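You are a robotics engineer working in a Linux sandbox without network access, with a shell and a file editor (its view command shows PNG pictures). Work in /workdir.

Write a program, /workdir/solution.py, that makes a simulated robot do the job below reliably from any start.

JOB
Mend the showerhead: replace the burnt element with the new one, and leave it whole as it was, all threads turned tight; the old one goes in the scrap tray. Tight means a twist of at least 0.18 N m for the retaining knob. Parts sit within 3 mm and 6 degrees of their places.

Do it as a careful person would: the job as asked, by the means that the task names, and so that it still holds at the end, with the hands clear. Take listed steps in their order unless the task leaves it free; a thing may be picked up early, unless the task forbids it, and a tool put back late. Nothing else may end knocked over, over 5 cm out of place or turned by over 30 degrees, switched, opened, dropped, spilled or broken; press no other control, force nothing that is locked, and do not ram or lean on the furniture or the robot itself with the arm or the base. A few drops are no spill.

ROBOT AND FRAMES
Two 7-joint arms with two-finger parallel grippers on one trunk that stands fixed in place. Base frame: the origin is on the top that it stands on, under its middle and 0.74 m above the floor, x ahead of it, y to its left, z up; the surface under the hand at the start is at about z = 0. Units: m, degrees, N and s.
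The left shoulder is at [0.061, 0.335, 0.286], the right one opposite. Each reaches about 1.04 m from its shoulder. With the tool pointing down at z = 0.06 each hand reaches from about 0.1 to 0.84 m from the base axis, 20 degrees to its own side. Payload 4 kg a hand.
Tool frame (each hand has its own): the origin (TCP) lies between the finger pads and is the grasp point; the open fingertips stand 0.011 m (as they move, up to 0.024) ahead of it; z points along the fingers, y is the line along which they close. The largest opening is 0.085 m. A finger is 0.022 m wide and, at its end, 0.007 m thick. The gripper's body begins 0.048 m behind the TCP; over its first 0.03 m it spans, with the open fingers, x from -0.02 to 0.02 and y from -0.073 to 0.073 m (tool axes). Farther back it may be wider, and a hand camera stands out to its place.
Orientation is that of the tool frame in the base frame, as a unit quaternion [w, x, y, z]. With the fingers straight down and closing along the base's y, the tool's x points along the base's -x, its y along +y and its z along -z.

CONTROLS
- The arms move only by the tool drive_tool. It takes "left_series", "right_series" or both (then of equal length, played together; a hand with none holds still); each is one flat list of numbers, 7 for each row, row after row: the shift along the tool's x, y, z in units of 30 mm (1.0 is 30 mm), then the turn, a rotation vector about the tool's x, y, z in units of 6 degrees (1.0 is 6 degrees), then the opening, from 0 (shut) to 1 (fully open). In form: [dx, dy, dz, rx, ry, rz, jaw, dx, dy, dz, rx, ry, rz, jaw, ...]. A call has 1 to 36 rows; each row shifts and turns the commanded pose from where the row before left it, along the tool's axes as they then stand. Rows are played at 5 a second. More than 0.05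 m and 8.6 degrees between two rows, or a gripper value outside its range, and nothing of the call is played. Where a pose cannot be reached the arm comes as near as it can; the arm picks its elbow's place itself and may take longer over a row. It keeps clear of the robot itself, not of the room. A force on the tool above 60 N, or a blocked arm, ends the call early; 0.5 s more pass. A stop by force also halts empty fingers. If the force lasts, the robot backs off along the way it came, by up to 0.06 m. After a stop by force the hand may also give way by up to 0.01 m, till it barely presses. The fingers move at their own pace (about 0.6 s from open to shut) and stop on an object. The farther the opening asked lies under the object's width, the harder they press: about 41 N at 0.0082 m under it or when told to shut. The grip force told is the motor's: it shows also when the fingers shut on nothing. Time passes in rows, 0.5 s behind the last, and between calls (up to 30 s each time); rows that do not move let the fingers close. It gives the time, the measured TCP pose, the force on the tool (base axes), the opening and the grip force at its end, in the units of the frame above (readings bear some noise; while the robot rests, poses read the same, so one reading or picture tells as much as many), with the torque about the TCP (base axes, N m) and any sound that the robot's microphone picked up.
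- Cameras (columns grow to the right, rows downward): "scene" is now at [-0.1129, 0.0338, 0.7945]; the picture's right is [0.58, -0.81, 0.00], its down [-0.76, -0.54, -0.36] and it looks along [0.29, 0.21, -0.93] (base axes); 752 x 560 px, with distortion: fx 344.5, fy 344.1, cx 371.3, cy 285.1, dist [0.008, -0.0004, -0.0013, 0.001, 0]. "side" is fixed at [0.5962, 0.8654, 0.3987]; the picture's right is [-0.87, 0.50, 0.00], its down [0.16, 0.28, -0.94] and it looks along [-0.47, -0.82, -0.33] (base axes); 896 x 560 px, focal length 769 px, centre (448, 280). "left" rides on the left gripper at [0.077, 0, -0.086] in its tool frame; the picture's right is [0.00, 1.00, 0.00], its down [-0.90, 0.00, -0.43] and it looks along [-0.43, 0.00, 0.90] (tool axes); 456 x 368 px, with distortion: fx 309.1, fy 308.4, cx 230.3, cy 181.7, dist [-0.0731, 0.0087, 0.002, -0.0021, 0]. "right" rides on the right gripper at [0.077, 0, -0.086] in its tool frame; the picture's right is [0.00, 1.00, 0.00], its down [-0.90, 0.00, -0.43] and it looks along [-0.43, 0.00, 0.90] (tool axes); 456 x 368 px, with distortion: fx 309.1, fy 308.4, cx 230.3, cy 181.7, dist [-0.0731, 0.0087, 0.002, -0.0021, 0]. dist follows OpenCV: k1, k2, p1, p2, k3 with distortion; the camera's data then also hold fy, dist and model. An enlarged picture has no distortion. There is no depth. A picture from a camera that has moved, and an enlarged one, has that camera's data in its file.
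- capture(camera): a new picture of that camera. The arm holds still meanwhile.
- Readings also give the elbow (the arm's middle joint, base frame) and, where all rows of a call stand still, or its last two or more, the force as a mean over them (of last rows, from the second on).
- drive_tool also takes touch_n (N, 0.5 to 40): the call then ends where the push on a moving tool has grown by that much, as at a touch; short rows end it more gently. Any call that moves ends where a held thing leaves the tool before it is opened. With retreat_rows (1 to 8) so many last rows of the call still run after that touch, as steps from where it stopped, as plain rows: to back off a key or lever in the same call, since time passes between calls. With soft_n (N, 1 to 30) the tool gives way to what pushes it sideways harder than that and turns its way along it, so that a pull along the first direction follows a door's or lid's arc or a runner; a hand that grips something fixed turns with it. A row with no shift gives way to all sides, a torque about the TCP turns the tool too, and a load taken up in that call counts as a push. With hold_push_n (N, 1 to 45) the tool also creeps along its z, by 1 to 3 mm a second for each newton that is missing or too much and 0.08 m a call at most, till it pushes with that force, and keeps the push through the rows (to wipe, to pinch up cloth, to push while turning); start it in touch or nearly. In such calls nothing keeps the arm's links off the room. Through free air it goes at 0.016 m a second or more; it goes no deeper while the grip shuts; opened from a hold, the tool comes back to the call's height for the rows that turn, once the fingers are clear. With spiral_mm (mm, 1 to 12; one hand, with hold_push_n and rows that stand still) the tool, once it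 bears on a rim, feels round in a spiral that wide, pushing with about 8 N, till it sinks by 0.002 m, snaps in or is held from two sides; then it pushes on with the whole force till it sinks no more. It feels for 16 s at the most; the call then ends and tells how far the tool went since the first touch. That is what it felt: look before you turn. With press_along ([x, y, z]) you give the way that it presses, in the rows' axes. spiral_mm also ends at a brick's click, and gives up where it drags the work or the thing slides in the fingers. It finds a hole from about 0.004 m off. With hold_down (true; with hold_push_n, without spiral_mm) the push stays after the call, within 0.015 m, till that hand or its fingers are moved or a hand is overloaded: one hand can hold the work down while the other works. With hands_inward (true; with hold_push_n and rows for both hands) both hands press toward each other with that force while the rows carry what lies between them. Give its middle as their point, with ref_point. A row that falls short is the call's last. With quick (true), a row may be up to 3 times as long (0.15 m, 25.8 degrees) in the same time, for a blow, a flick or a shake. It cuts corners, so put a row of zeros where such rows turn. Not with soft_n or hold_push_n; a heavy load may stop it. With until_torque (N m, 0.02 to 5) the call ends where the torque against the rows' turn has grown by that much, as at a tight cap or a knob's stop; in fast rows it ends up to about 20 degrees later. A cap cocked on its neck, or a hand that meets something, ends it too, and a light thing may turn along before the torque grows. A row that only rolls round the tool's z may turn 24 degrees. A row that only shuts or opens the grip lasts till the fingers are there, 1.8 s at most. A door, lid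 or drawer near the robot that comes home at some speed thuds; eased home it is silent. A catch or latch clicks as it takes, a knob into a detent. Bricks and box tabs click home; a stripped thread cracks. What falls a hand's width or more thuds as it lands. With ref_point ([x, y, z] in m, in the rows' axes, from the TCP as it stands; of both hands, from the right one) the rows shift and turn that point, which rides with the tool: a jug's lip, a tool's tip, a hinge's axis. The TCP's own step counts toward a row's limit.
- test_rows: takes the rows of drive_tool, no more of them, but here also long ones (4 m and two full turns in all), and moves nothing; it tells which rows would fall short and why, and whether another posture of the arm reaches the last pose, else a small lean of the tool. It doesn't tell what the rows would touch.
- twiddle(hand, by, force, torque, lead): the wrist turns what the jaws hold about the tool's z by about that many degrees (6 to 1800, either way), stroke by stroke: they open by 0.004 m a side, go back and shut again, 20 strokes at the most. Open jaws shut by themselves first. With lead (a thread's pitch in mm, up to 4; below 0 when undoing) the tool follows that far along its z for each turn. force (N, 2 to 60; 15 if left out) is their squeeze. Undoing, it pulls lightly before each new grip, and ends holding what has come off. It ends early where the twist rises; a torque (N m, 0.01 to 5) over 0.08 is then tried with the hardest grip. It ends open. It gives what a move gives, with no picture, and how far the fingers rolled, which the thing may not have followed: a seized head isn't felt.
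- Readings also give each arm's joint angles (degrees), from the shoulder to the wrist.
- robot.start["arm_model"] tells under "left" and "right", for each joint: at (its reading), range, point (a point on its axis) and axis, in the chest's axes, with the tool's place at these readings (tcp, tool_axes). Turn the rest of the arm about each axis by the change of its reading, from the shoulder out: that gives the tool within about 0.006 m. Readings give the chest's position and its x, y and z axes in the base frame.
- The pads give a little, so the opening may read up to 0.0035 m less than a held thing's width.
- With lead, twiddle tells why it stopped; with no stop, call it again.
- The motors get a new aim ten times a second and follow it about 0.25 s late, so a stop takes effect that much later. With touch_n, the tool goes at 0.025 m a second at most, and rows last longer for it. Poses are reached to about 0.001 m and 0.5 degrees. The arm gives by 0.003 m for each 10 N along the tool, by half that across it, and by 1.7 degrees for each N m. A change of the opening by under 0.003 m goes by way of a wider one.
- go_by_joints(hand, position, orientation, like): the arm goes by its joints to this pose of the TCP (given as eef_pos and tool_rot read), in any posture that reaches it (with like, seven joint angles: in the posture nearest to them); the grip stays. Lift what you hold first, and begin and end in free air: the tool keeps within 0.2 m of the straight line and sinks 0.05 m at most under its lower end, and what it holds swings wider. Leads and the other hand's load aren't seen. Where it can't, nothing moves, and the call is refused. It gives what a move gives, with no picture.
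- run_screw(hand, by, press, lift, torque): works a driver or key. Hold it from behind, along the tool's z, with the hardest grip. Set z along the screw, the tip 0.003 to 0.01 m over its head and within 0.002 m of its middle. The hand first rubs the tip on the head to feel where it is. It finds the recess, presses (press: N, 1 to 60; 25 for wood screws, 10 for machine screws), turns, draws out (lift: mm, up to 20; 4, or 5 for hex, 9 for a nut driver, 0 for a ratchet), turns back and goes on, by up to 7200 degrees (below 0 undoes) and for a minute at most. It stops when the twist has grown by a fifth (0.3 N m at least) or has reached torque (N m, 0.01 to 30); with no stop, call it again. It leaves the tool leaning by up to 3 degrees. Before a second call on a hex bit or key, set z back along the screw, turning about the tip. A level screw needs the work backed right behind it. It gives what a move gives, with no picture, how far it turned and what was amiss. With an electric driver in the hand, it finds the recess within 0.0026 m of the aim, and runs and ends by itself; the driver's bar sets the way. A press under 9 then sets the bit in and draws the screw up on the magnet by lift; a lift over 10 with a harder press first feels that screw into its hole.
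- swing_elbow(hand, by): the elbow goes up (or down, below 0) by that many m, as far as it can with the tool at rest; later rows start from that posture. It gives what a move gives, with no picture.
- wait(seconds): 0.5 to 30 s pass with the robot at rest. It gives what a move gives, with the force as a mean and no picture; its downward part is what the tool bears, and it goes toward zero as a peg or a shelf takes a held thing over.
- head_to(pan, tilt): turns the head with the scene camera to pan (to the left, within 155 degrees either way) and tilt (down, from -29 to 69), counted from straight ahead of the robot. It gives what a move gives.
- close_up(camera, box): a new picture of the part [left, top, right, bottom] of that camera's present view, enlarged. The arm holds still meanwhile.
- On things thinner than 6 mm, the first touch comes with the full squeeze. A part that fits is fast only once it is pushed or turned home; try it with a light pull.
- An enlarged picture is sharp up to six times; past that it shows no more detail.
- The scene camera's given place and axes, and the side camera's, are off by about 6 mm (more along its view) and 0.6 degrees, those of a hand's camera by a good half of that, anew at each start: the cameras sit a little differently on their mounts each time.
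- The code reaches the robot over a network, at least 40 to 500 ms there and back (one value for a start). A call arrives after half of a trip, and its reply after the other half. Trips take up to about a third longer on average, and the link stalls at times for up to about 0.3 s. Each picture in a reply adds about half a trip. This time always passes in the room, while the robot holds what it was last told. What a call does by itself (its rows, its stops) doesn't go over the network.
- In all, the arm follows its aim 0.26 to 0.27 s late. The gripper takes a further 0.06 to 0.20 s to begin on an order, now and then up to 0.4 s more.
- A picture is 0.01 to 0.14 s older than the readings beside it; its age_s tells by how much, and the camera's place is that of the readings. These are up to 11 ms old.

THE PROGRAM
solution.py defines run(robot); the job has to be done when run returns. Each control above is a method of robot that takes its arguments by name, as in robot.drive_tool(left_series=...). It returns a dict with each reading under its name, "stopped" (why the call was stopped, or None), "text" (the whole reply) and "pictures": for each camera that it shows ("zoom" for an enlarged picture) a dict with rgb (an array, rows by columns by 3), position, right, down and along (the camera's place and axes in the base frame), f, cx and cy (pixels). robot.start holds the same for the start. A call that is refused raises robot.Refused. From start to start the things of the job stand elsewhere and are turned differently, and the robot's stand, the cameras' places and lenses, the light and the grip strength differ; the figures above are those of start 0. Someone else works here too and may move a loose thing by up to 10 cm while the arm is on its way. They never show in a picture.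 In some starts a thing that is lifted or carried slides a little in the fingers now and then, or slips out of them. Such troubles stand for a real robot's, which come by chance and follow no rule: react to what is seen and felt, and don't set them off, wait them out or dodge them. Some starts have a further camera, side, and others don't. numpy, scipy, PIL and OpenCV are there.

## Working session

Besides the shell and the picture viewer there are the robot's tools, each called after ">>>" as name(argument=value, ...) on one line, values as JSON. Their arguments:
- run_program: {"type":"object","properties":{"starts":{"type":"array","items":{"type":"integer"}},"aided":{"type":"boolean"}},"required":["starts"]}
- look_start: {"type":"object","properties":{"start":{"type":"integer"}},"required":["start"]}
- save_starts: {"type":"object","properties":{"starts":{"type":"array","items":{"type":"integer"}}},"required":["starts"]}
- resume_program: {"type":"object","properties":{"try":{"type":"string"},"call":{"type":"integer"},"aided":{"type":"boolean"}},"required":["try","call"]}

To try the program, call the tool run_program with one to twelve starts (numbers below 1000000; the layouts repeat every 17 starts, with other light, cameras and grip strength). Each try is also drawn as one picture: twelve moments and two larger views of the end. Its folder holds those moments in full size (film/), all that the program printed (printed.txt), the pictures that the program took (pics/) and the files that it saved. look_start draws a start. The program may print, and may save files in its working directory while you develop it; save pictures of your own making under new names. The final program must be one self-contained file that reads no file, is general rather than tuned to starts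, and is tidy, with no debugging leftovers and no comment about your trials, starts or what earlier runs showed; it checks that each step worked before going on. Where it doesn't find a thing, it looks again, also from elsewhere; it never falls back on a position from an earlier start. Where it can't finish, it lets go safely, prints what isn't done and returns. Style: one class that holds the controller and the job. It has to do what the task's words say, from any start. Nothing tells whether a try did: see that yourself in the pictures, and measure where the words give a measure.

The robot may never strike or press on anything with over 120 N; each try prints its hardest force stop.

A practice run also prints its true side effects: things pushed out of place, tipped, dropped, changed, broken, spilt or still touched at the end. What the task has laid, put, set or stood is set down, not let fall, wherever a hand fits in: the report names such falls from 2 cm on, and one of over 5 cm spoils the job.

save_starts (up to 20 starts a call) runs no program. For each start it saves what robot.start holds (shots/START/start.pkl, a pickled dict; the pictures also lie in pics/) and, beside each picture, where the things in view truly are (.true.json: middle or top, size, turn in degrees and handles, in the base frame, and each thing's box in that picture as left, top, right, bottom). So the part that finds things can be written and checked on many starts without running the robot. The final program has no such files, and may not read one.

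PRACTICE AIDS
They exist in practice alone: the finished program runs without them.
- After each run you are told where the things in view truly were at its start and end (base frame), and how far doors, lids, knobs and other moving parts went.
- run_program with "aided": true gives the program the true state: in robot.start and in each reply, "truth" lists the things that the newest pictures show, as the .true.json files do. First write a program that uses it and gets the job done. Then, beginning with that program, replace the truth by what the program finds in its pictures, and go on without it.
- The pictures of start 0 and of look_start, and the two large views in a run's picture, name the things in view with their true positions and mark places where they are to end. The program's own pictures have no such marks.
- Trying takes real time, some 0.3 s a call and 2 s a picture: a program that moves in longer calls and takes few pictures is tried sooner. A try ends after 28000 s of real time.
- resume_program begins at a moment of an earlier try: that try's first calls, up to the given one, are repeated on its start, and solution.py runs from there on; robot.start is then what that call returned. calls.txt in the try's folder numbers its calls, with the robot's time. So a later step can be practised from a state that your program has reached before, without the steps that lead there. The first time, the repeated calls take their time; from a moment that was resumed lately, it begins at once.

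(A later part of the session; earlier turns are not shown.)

```bash
cd /workdir && ls && wc -l src/* && diff -r src src_v2; cat ed.py
```

```text
cam.py
d1.py
d2.py
d3.py
d4.py
dev_truth.py
dev_vis.py
e1.py
e10.py
e11.py
e12.py
e13.py
e14.py
e15.py
e2.py
e3.py
e4.py
e5.py
e6.py
e7.py
e8.py
e9.py
ed.py
final_v1.py
final_v2.py
kin.py
layouts.py
lib.py
lint.py
log.txt
mk.sh
mkdev.sh
mkmaps.py
mock.py
mount3.npy
p1.py
p2.py
p3.py
p4.py
p5.py
pics
runs
s1.txt
s2.txt
sheet.py
shots
sim.py
sim2.py
sim3.py
solution.py
src
src_v2
start0
summ.py
t1.py
t10.py
t11.py
t12.py
t13.py
t14.py
t15.py
t16.py
t17.py
t18.py
t19.py
t2.py
t20.py
t21.py
t22.py
t23.py
t24.py
t25.py
t26.py
t27.py
t28.py
t29.py
t3.py
t30.py
t31.py
t32.py
t33.py
t34.py
t4.py
t5.py
t6.py
t7.py
t8.py
t9.py
v
   155 src/a_head.py
   324 src/b_arm.py
   198 src/c_plan.py
   245 src/d_see.py
   231 src/e_find.py
   208 src/f_look.py
   338 src/g_handle.py
   221 src/h_job.py
  1920 total
diff -r src/a_head.py src_v2/a_head.py
32,34d31
< TURNING_TILTS = (50.0, -40.0, 60.0, -30.0)    # from these the hand can make a quarter turn
< TILT_RANGE = (-48.0, 68.0)
< LOWEST_GRIP = 0.028           # the fingertips clear the table with the TCP at this height
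97d93
< ROLLERS = ("knob", "chamber", "burnt element", "new element")      # the parts that can topple
A,B,C,D,E,F,Gh,H=['src/'+x for x in('a_head.py','b_arm.py','c_plan.py','d_see.py','e_find.py','f_look.py','g_handle.py','h_job.py')]
def sub(f,a,b,n=1):
    s=open(f).read(); assert s.count(a)==n,(f,a,s.count(a)); open(f,'w').write(s.replace(a,b))
def method(f,name,new):
    import re
    s=open(f).read(); m=re.search(r'(    @staticmethod\n)?    def '+name+r'\(.*?(?=\n\n    (def |@|# ---)|\n\n\ndef |\n?\Z)',s,re.S); assert m,name
    open(f,'w').write(s[:m.start()]+new.strip('\n')+s[m.end():] if new else s[:m.start()-2]+s[m.end():])
```

```bash
cd /workdir && cat src/a_head.py src/b_arm.py
```

```text
"""Mend the showerhead: swap its burnt element for the new one and build it up again.

One hand (the worker) takes the parts off the rod, sets them on free places of the
table and puts them back. The other hand (the holder) steadies the showerhead by its
pipe while the knob is turned and while the burnt element is pulled.

A pose is [x, y, z, yaw, tilt]: the TCP, the turn about the vertical (180 puts the
hand's camera on the side away from the robot; it is never wrapped) and the lean about
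the line along which the fingers close. Lengths are in m, angles in degrees.
"""
import copy
import itertools
from functools import partial
from types import SimpleNamespace

import cv2
import numpy as np
from scipy import ndimage, optimize
from scipy.spatial.distance import cdist

HANDS = ("left", "right")
OTHER = {"left": "right", "right": "left"}
SIDE = {"left": 1.0, "right": -1.0}
UP = np.array([0.0, 0.0, 1.0])
FULL_OPENING = 0.085
MAX_ROWS = 36
TRAVEL_HEIGHT = 0.15          # fingertips and loads pass over the showerhead at this height
HOVER_HEIGHT = 0.20           # the TCP waits and looks over the rod at this height
ELBOW_CHOICES = (0.0, 0.10, -0.10, 0.20)      # how far the elbow may be put to the outer side
GRASP_TILTS = (0.0, 15.0, -15.0, 30.0, -30.0, 40.0, -40.0)
TRAY_TILTS = (0.0, 10.0, -10.0, 20.0, -20.0)
TURNING_TILTS = (50.0, -40.0, 60.0, -30.0)    # from these the hand can make a quarter turn
TILT_RANGE = (-48.0, 68.0)
LOWEST_GRIP = 0.028           # the fingertips clear the table with the TCP at this height
MOST_TILT = 10.0              # a part that leans more in the fingers is set down and taken anew
MOST_SLIDE = 0.015            # how far a part can slide down in the fingers and still be held
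FINGER_ROOM = 0.015           # how much wider than a part the fingers open
TRIES = 5                     # for each step of the job
SHOULDER_ROOM = 0.086         # a hand that goes up or down keeps this far from the other arm's column
TIP_AHEAD = 0.0235            # from the TCP to the fingertips

# Balls (x, y, z, radius) that cover a hand, in its tool frame, and the camera post.
HAND_BALLS = np.array([
    [0, 0.023, 0.008, 0.015], [0, -0.023, 0.008, 0.015],
    [0, 0.034, -0.024, 0.022], [0, -0.034, -0.024, 0.022],
    [0, 0.040, -0.058, 0.026], [0, -0.040, -0.058, 0.026],
    [0, 0, -0.088, 0.042], [0, 0, -0.130, 0.044], [-0.034, 0, -0.102, 0.030],
    [0.050, 0, -0.112, 0.022], [0.085, 0, -0.097, 0.027],
    [0.052, 0.024, -0.160, 0.026], [0.052, -0.024, -0.160, 0.026],
    [0, 0, -0.180, 0.046], [0, 0, -0.240, 0.046]])
POST_BALLS = np.array(
    [[0, 0, 0.025, 0.055], [0.030, 0, 0.080, 0.042], [-0.030, 0, 0.080, 0.042]]
    + [[-0.26 * (z - 0.09), 0, z, 0.032] for z in np.arange(0.13, 0.80, 0.05)])

# Poses (x, y, z, turn, tilt) from which the left hand looks at the table; the right one mirrors them.
SURVEYS = (
    ((0.40, 0.36, 0.38, 0.0, 12.0), (0.38, 0.11, 0.38, 0.0, 15.0), (0.25, 0.12, 0.38, 0.0, 12.0)),
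    ((0.30, 0.62, 0.36, 70.0, 10.0), (0.33, 0.40, 0.36, -30.0, 0.0), (0.30, 0.20, 0.36, 30.0, 0.0),
     (0.22, 0.00, 0.36, -50.0, 10.0), (0.14, 0.10, 0.36, -80.0, 0.0)))

# The map of the table: its corner, cell size and cells, and the heights that it tells apart.
MAP_CORNER = np.array([-0.10, -0.60])
MAP_CELL = 0.005
MAP_SHAPE = (170, 260)
MAP_LEVELS = np.array([0.012, 0.025, 0.04, 0.055, 0.07, 0.09, 0.11, 0.135, 0.16, 0.19, 0.225, 0.27])
OPEN_LEVELS = np.array([0.0, 0.012, 0.025, 0.04, 0.055])
CLUTTER_HEIGHT = 0.07
TRAY_HEIGHT = 0.024
TRAY_FLOOR = 0.004
LEAFLET_FROM = 0.36
LEAFLET_SLOPE = 1.4
LEAFLET_HEIGHT = 0.27

# The showerhead's pipe and thread.
PIPE_HEIGHT = 0.022
PIPE_END = 0.127
PIPE_GRIP = (0.085, 0.030)    # the holder's TCP: distance from the rod, height
PIPE_APPROACH = 0.13
PIPE_WIDTH = 0.024
PIPE_OPENING = 0.051
HOLDER_WAY = 0.28             # this far from the rod, the holder is low over the table
MOST_SHIFT = 0.036            # how far the showerhead may be slid from where it was found, to make room
ROD_TOP = 0.128
THREAD_START = 0.1235         # the height of the knob's foot where the thread takes
SEAT_TOLERANCE = 0.003
KNOB_TOLERANCE = 0.0055       # the knob's ribs blur its height in a picture
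PITCH = 0.00125
MOST_TURNS = 11.0
ROLL_STEP = 12.0
THREAD_TURN = 32.0            # the thread takes within this turn
THREAD_SEARCHES = ((0.0016, 5), (0.003, 8))      # radius and number of the places tried round the rod's middle
ROD_SEARCH = 0.002 * np.array([[0, 0], [0, 0], [1, 0], [-1, 0], [0, 1], [0, -1]])      # the same for the other parts
SEATING_TORQUE = 0.22
LAST_TURN = 12.0              # the knob is tightened by three such turns
TIGHT_TORQUE = 0.22

ROLLERS = ("knob", "chamber", "burnt element", "new element")      # the parts that can topple
COVERS = ("rose", "strainer", "chamber")      # what lies between the knob and the element, from the top

# The parts. radius, height: outline; seat: height of the foot on the showerhead;
# grip: TCP above the foot; width: between the pads.
PARTS = {
    "knob": SimpleNamespace(radius=0.016, height=0.018, seat=0.116, grip=0.027, width=0.032),
    "rose": SimpleNamespace(radius=0.055, height=0.050, seat=0.066, grip=0.063, width=0.032),
    "strainer": SimpleNamespace(radius=0.043, height=0.016, seat=0.082, grip=0.029, width=0.022),
    "chamber": SimpleNamespace(radius=0.024, height=0.052, seat=0.030, grip=0.058, width=0.048),
    "burnt element": SimpleNamespace(radius=0.016, height=0.044, seat=0.030, grip=0.054, width=0.032),
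    "new element": SimpleNamespace(radius=0.016, height=0.044, seat=0.030, grip=0.054, width=0.032),
}

# Colours, counted from that of the table: the logs of red and of blue over green, their tolerance,
# and the least and the most of the log of green.
COLOURS = {
    "table": (0.0, 0.0, 0.09, -0.65, 1.0), "nearly table": (0.0, 0.0, 0.16, -0.9, 1.0),
    "blue": (-0.24, 0.28, 0.22, -1.2, 1.0),
    "pale": (0.22, -0.12, 0.14, -0.45, 2.0), "grey": (0.17, -0.06, 0.11, -0.8, 0.6),
    "dark": (0.3, -0.12, 0.25, -3.0, -0.2),
    "red": (1.02, -0.2, 0.26, -2.0, 1.0), "yellow": (0.43, -1.25, 0.28, -2.0, 1.0)}
GOOD_FIT = 0.5                # for a thing at its expected place
SURE_FIT = 0.66               # for a thing found anywhere
CAMERA_DOUBT = [-0.012, -0.006, 0.0, 0.006, 0.012]      # how far off in height things may seem before calibration
HELD_LEANS = (0.0, -3.0, 3.0, -7.0, 7.0, -12.0, 12.0, -18.0, 18.0)      # the knob is too low to show a lean
TILT_DOUBT = 0.05             # a held part counts as tipped only if that fits this much better

# What the things look like. sections: (z, radius, z, radius) of the solid pieces, from the foot up;
# rings: (z, radius) of the edges; face: (z, inner and outer radius) of a top face of the given colour.
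SHAPES = {
    "knob": SimpleNamespace(
        sections=[(0.0, 0.0158, 0.015, 0.0158)], rings=[(0.0, 0.0158), (0.015, 0.0158), (0.018, 0.0119)],
        face=(0.018, 0.002, 0.011), colour="blue"),
    "rose": SimpleNamespace(
        sections=[(0.0, 0.055, 0.033, 0.0537), (0.038, 0.016, 0.050, 0.016)],
        rings=[(0.0, 0.055), (0.033, 0.0537), (0.050, 0.016), (0.050, 0.0048)],
        face=(0.038, 0.027, 0.043), colour="pale", dots=(0.038, np.array([0.023, 0.031, 0.039, 0.046]))),
    "strainer": SimpleNamespace(
        sections=[(0.0, 0.043, 0.004, 0.043), (0.004, 0.011, 0.016, 0.011)],
        rings=[(0.004, 0.043), (0.016, 0.011), (0.016, 0.0052)], face=(0.004, 0.016, 0.040), colour="grey"),
    "chamber": SimpleNamespace(
        sections=[(0.0, 0.024, 0.052, 0.024)], rings=[(0.0, 0.024), (0.052, 0.024), (0.052, 0.0058)],
        face=(0.052, 0.010, 0.020), colour="blue"),
    "burnt element": SimpleNamespace(
        sections=[(0.0, 0.016, 0.044, 0.016)], rings=[(0.0, 0.016), (0.044, 0.016), (0.044, 0.005)],
        face=(0.044, 0.008, 0.013), colour="dark"),
    "new element": SimpleNamespace(
        sections=[(0.0, 0.016, 0.005, 0.016), (0.005, 0.015, 0.030, 0.015), (0.030, 0.016, 0.044, 0.016)],
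        rings=[(0.0, 0.016), (0.030, 0.016), (0.044, 0.016), (0.044, 0.005)],
        face=(0.044, 0.008, 0.013), colour="pale"),
    "body": SimpleNamespace(
        sections=[(0.0, 0.055, 0.030, 0.055), (0.030, 0.004, 0.1265, 0.004)],
        rings=[(0.066, 0.055), (0.066, 0.050), (0.128, 0.003)], face=(0.066, 0.0515, 0.0535), colour="pale"),
    "pipe": SimpleNamespace(
        sections=[(0.055, 0.012, 0.099, 0.012), (0.099, 0.015, 0.115, 0.015)],
        rings=[(0.099, 0.015), (0.115, 0.015)]),
}


class Mender:
    """The controller of both arms and the job that they do."""

    def __init__(self, robot):
        self.robot = robot
        self.state = dict(robot.start)
        self.arms = {hand: self.read_arm_model(hand) for hand in HANDS}
        self.aim, self.sent = {}, {}
        for hand in HANDS:
            self.adopt_reading(hand, near_yaw=0.0)
        self.jaw = {hand: 1.0 for hand in HANDS}
        self.held = {hand: None for hand in HANDS}
        self.lenses = {hand: self.read_lens(hand) for hand in HANDS}
        self.mount = {}               # correction of each calibrated hand camera
        self.table_colour = {}
        self.ground = np.zeros(MAP_SHAPE)
        self.open_at = np.zeros((len(OPEN_LEVELS), *MAP_SHAPE), bool)
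        self.covered, self.in_tray = np.zeros((2, *MAP_SHAPE), bool)
        self.loose = {}               # where the parts stand that are off the showerhead
        self.lost = None              # the hand that a part has left, and the part's name
        self.stack = ["burnt element", "chamber", "strainer", "rose", "knob"]
        self.parked_yaw = {}
        self.rod = self.pipe = self.tray = None
        self.found_at = None          # where the rod was before the hands came near it
        self.worker = self.rod_yaw = None
        self.hold = None              # the plan by which the pipe is being held

    # ------------------------------------------------------------------ geometry

    @staticmethod
    def turn(vector):
        """The rotation matrix of a rotation vector (radians)."""
        return cv2.Rodrigues(np.asarray(vector, float))[0]

    @staticmethod
    def turn_vector(matrix):
        return cv2.Rodrigues(np.ascontiguousarray(matrix))[0].ravel()

    @staticmethod
    def heading(angle):
        return np.array([np.cos(np.radians(angle)), np.sin(np.radians(angle))])

    @staticmethod
    def bearing(vector):
        return np.degrees(np.arctan2(vector[1], vector[0]))

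    @staticmethod
    def wrap(angle):
        return (angle + 180.0) % 360.0 - 180.0

    def tool_axes(self, pose):
        yaw, tilt = np.radians(pose[3:])
        return self.turn([0, 0, yaw]) @ np.diag([-1.0, 1.0, -1.0]) @ self.turn([0, tilt, 0])

    @staticmethod
    def raised(pose, height):
        return np.array([pose[0], pose[1], height, pose[3], pose[4]])

    @staticmethod
    def line(start, end, step=0.045, turn=8.0):
        """The poses of the rows that lead from start to end."""
        change = np.asarray(end, float) - start
        count = max(np.linalg.norm(change[:3]) / step, np.hypot(*change[3:]) / turn)
        count = int(np.ceil(count - 1e-6))
        return [start + change * (k + 1) / count for k in range(count)]

    # ----------------------------------------------------------------- arm model

    def read_arm_model(self, hand):
        model = self.robot.start["arm_model"][hand]
        chest = np.array(self.robot.start["chest position"])
        axes = np.array(model["axis"])
        points = np.array(model["point"]) + chest
        return SimpleNamespace(
            at=np.radians(model["at"]), range=np.radians(model["range"]), points=points,
            axes=axes / np.linalg.norm(axes, axis=1, keepdims=True), base=points[0, :2],
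            tcp=np.array(model["tcp"]) + chest, tool=np.array(model["tool_axes"]).T)

    def joints(self, hand):
        return np.radians(self.state[hand + "_joint angles"])

    def chain(self, hand, joints):
        """Points and axes of the joints, the TCP and the tool's axes."""
        arm = self.arms[hand]
        rotation, shift = np.eye(3), np.zeros(3)
        points, axes = np.empty((7, 3)), np.empty((7, 3))
        for k in range(7):
            points[k] = rotation @ arm.points[k] + shift
            axes[k] = rotation @ arm.axes[k]
            step = self.turn(axes[k] * (joints[k] - arm.at[k]))
            rotation, shift = step @ rotation, step @ (shift - points[k]) + points[k]
        return points, axes, rotation @ arm.tcp + shift, rotation @ arm.tool

    @staticmethod
    def outward(hand, points):
        """The level direction from the line of shoulder and wrist to the outer side of an arm."""
        side = SIDE[hand] * np.cross(UP, points[5] - points[1])
        return side / np.linalg.norm(side)

    def elbow_offset(self, hand, joints):
        points = self.chain(hand, joints)[0]
        return self.outward(hand, points) @ (points[3] - points[1])

    def solve(self, hand, joints, pose, elbow_out=None):
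        """The joints at a pose, reached with the least motion, as the arm does it; else None.

        With elbow_out, the elbow is put that far to the outer side of the arm.
        """
        wanted = self.tool_axes(pose)
        for _ in range(5 if elbow_out is None else 25):
            points, axes, tcp, tool = self.chain(hand, joints)
            error = np.r_[pose[:3] - tcp, self.turn_vector(wanted @ tool.T)]
            jacobian = np.vstack([np.cross(axes, tcp - points).T, axes.T])
            if elbow_out is not None:
                outward = self.outward(hand, points)
                error = np.r_[error, elbow_out - outward @ (points[3] - points[1])]
                lever = np.cross(axes, points[3] - points) @ outward * (np.arange(7) < 3)
                jacobian = np.vstack([jacobian, lever])
            if np.abs(error).max() < 1e-3:
                low, high = self.arms[hand].range.T
                margin = np.radians([4, 4, 4, 2, 4, 4, 6])
                bent = joints[3] > np.radians(18)
                return joints if bent and np.all((joints > low + margin) & (joints < high - margin)) else None
            damped = jacobian @ jacobian.T + 1e-5 * np.eye(len(error))
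            joints = joints + np.clip(jacobian.T @ np.linalg.solve(damped, error), -0.3, 0.3)
        return None

    def trace(self, hand, joints, poses):
        """The joints at each of the poses, or None if one of them is out of reach."""
        postures = []
        for pose in poses:
            joints = self.solve(hand, joints, pose)
            if joints is None:
                return None
            postures.append(joints)
        return postures

    @staticmethod
    def rest_pose(hand):
        return np.array([0.34, 0.56 * SIDE[hand], 0.30, 180.0 + 40.0 * SIDE[hand], 0.0])

    def facing_out(self, hand, place):
        """The yaw at which the wrist is in the middle of its range."""
        return 180.0 + self.bearing(np.asarray(place[:2]) - self.arms[hand].base)

    def posture(self, hand, pose, elbow_out=0.0):
        """The joints at a pose with the elbow up, or that far to the outer side; else None."""
        yaw = self.facing_out(hand, pose)
        joints = np.radians([SIDE[hand] * (180.0 - yaw), 25.0, 0.0, 95.0, 0.0, 60.0, SIDE[hand] * (yaw - pose[3])])
        for out in np.linspace(0.0, elbow_out, 1 + int(np.ceil(abs(elbow_out) / 0.05))):
            joints = None if joints is None else self.solve(hand, joints, pose, out)
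        return joints

    def balls(self, hand, joints):
        """Balls that cover an arm: its column (4), upper arm (7), forearm (6), hand and load (1)."""
        points, _, tcp, tool = self.chain(hand, joints)
        column = [[*points[0, :2], z, 0.05] for z in (0.04, 0.10, 0.16, 0.22)]
        upper = np.c_[np.linspace(points[1], points[3], 7), [0.068, 0.062, 0.055, 0.048, 0.048, 0.055, 0.062]]
        fore = np.c_[np.linspace(points[3], points[5], 7)[1:], [0.05, 0.045, 0.042, 0.042, 0.048, 0.055]]
        tool_balls = np.c_[tcp + HAND_BALLS[:, :3] @ tool.T, HAND_BALLS[:, 3]]
        load = [*(tcp + 0.02 * tool[:, 2]), PARTS[self.held[hand].name].radius if self.held[hand] else 0.0]
        return np.vstack([column, upper, fore, tool_balls, load])

    @staticmethod
    def gap(first, second):
        return (cdist(first[:, :3], second[:, :3]) - first[:, 3:] - second[:, 3]).min()

    def robot_gap(self, balls, other):
        """How far an arm keeps from its own column, the camera post and the other arm."""
        return min(self.gap(balls[16:], balls[:8]), self.gap(balls[4:], POST_BALLS), self.gap(balls[4:], other))

    # ------------------------------------------------------------ map of the table

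    @staticmethod
    def map_points():
        cells = np.stack(np.indices(MAP_SHAPE), axis=-1)
        return MAP_CORNER + MAP_CELL * cells

    @staticmethod
    def map_cells(points):
        cells = np.rint((np.asarray(points)[..., :2] - MAP_CORNER) / MAP_CELL).astype(int)
        cells = np.clip(cells, 0, np.array(MAP_SHAPE) - 1)
        return cells[..., 0], cells[..., 1]

    @staticmethod
    def depth(cells):
        """For each of these cells, the distance from their edge."""
        return ndimage.distance_transform_edt(cells) * MAP_CELL

    def showerhead_distance(self, length=PIPE_END):
        """For each cell, the distance from the rod and from a line of this length along the pipe."""
        offset = self.map_points() - self.rod
        along = np.clip(offset @ self.heading(self.pipe), 0.0, length)
        from_pipe = np.linalg.norm(offset - along[..., None] * self.heading(self.pipe), axis=-1)
        return np.linalg.norm(offset, axis=-1), from_pipe

    def heights(self, without=()):
        """How high things stand on the table, apart from those named."""
        heights = self.ground.copy()
        if "clutter" in without:
            heights[(heights <= CLUTTER_HEIGHT) & ~self.in_tray] = 0.0
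        if self.rod is not None and "showerhead" not in without:
            from_rod, from_pipe = self.showerhead_distance()
            for inside, height in ((from_pipe < 0.016, 0.04), (from_rod < 0.057, 0.11), (from_rod < 0.018, 0.135)):
                heights[inside] = np.maximum(heights[inside], height)
        for name, place in self.loose.items():
            if name not in without:
                inside = np.linalg.norm(self.map_points() - place[:2], axis=-1) < PARTS[name].radius + 0.002
                heights[inside] = np.maximum(heights[inside], PARTS[name].height)
        return heights

    def room(self, without=()):
        """For each level and cell, the distance to the nearest thing that reaches up to that level."""
        heights = self.heights(without)
        below = np.r_[0.0, MAP_LEVELS[:-1]]
        fields = [cv2.distanceTransform((heights <= level).astype(np.uint8), cv2.DIST_L2, 5) for level in below]
        return np.minimum(np.array(fields), 1000.0) * MAP_CELL

    def room_gap(self, room, balls):
        rows, columns = self.map_cells(balls)
        above = np.maximum(balls[:, 2] - MAP_LEVELS[:, None], 0.0)
        return (np.hypot(room[:, rows, columns], above) - balls[:, 3]).min()

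    # -------------------------------------------------------------------- motion

    def call(self, control, **arguments):
        reply = getattr(self.robot, control)(**arguments)
        self.state.update(reply)
        return reply

    def measured(self, hand):
        """The TCP and the tool's axes as they read."""
        w, *vector = self.state[hand + "_tool_rot"]
        length = np.linalg.norm(vector)
        axes = self.turn(np.array(vector) * 2.0 * np.arctan2(length, w) / max(length, 1e-9))
        return np.array(self.state[hand + "_eef_pos"]), axes

    def adopt_reading(self, hand, near_yaw):
        tcp, axes = self.measured(hand)
        yaw = near_yaw + self.wrap(self.bearing(axes[:, 1]) - 90.0 - near_yaw)
        tilt = np.degrees(np.arctan2(axes[2, 0], -axes[2, 2]))
        self.aim[hand] = np.r_[tcp, yaw, tilt]
        self.sent[hand] = (tcp, axes)

    def series(self, hand, poses, jaws):
        """The rows for drive_tool that lead through the poses."""
        tcp, axes = self.sent[hand]
        rows = []
        for pose, jaw in zip(poses, jaws):
            next_axes = self.tool_axes(pose)
            turn = np.degrees(self.turn_vector(axes.T @ next_axes))
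            rows += [*(axes.T @ (pose[:3] - tcp) / 0.03), *(turn / 6.0), jaw]
            tcp, axes = pose[:3], next_axes
        return [round(float(value), 6) for value in rows]

    def drive(self, hand, poses, jaws=None, **options):
        """Play the poses. Tell whether a touch or torque that was asked for ended them early."""
        jaws = [self.jaw[hand]] * len(poses) if jaws is None else jaws
        for first in range(0, len(poses), MAX_ROWS):
            some, some_jaws = poses[first:first + MAX_ROWS], jaws[first:first + MAX_ROWS]
            start = self.aim[hand]
            reply = self.call("drive_tool", **{hand + "_series": self.series(hand, some, some_jaws)}, **options)
            self.jaw[hand] = some_jaws[-1]
            short = "out of reach" in reply["text"]
            if not reply["stopped"] and not short:
                self.aim[hand] = np.array(some[-1])
                self.sent[hand] = (self.aim[hand][:3].copy(), self.tool_axes(some[-1]))
                continue
            asked = not short and "asked" in reply["stopped"]
            if asked and "touch_n" in options and self.adopt_touch(hand, start, some[-1]):
                return True
            joints_turn = [self.wrap(pose[3] - self.bearing(self.measured(hand)[1][:, 1]) + 90.0) for pose in some]
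            self.adopt_reading(hand, near_yaw=some[int(np.argmin(np.abs(joints_turn)))][3])
            if not asked:
                raise RuntimeError(f"the {hand} arm was stopped: {reply['stopped'] or 'out of reach'}")
            return True
        return False

    def adopt_touch(self, hand, start, end):
        """After a touch, the commanded pose lies on the line of the rows, as far as the tool got."""
        length = np.linalg.norm(end[:3] - start[:3])
        if length < 1e-4:
            return False
        share = (self.measured(hand)[0] - start[:3]) @ (end[:3] - start[:3]) / length ** 2
        self.aim[hand] = start + (end - start) * share
        self.sent[hand] = (self.aim[hand][:3].copy(), self.tool_axes(self.aim[hand]))
        return True

    def move(self, hand, pose, step=0.045, still=0, **options):
        return self.drive(hand, self.line(self.aim[hand], pose, step) + [np.array(pose)] * still, **options)

    def move_to_height(self, hand, height, step=0.045, still=0, **options):
        return self.move(hand, self.raised(self.aim[hand], height), step, still, **options)

    def ease_down(self, hand, pose):
        """Come down to a pose in free air, at the end in short rows, and learn how far the hand has drifted."""
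        above = self.raised(pose, pose[2] + 0.012)
        self.drive(hand, self.line(self.aim[hand], above, step=0.03) + self.line(above, pose, step=0.002))
        self.sent[hand] = (self.measured(hand)[0], self.sent[hand][1])

    def set_jaw(self, hand, opening):
        self.drive(hand, [self.aim[hand]] * 2, [min(opening / FULL_OPENING, 1.0)] * 2)
        return self.state[hand + "_width"]

    def mean_force(self, hand):
        return np.array(self.state.get(hand + "_mean force") or self.state[hand + "_force"])

    def go_by_joints(self, hand, pose, joints):
        yaw, tilt = np.radians(pose[3:]) / 2.0 + [0.0, np.pi / 2.0]
        orientation = [np.cos(yaw) * np.cos(tilt), -np.sin(yaw) * np.sin(tilt),
                       np.cos(yaw) * np.sin(tilt), np.sin(yaw) * np.cos(tilt)]
        try:
            reply = self.call("go_by_joints", hand=hand, position=pose[:3].tolist(),
                              orientation=[float(value) for value in orientation], like=np.degrees(joints).tolist())
        except self.robot.Refused:
            return False
        self.adopt_reading(hand, near_yaw=pose[3])
        if reply["stopped"] or np.linalg.norm(self.aim[hand][:3] - pose[:3]) > 0.01:
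            raise RuntimeError(f"the {hand} arm was stopped on its way: {reply['stopped']}")
        self.aim[hand] = np.array(pose)
        self.sent[hand] = (pose[:3].copy(), self.tool_axes(pose))
        return True
```

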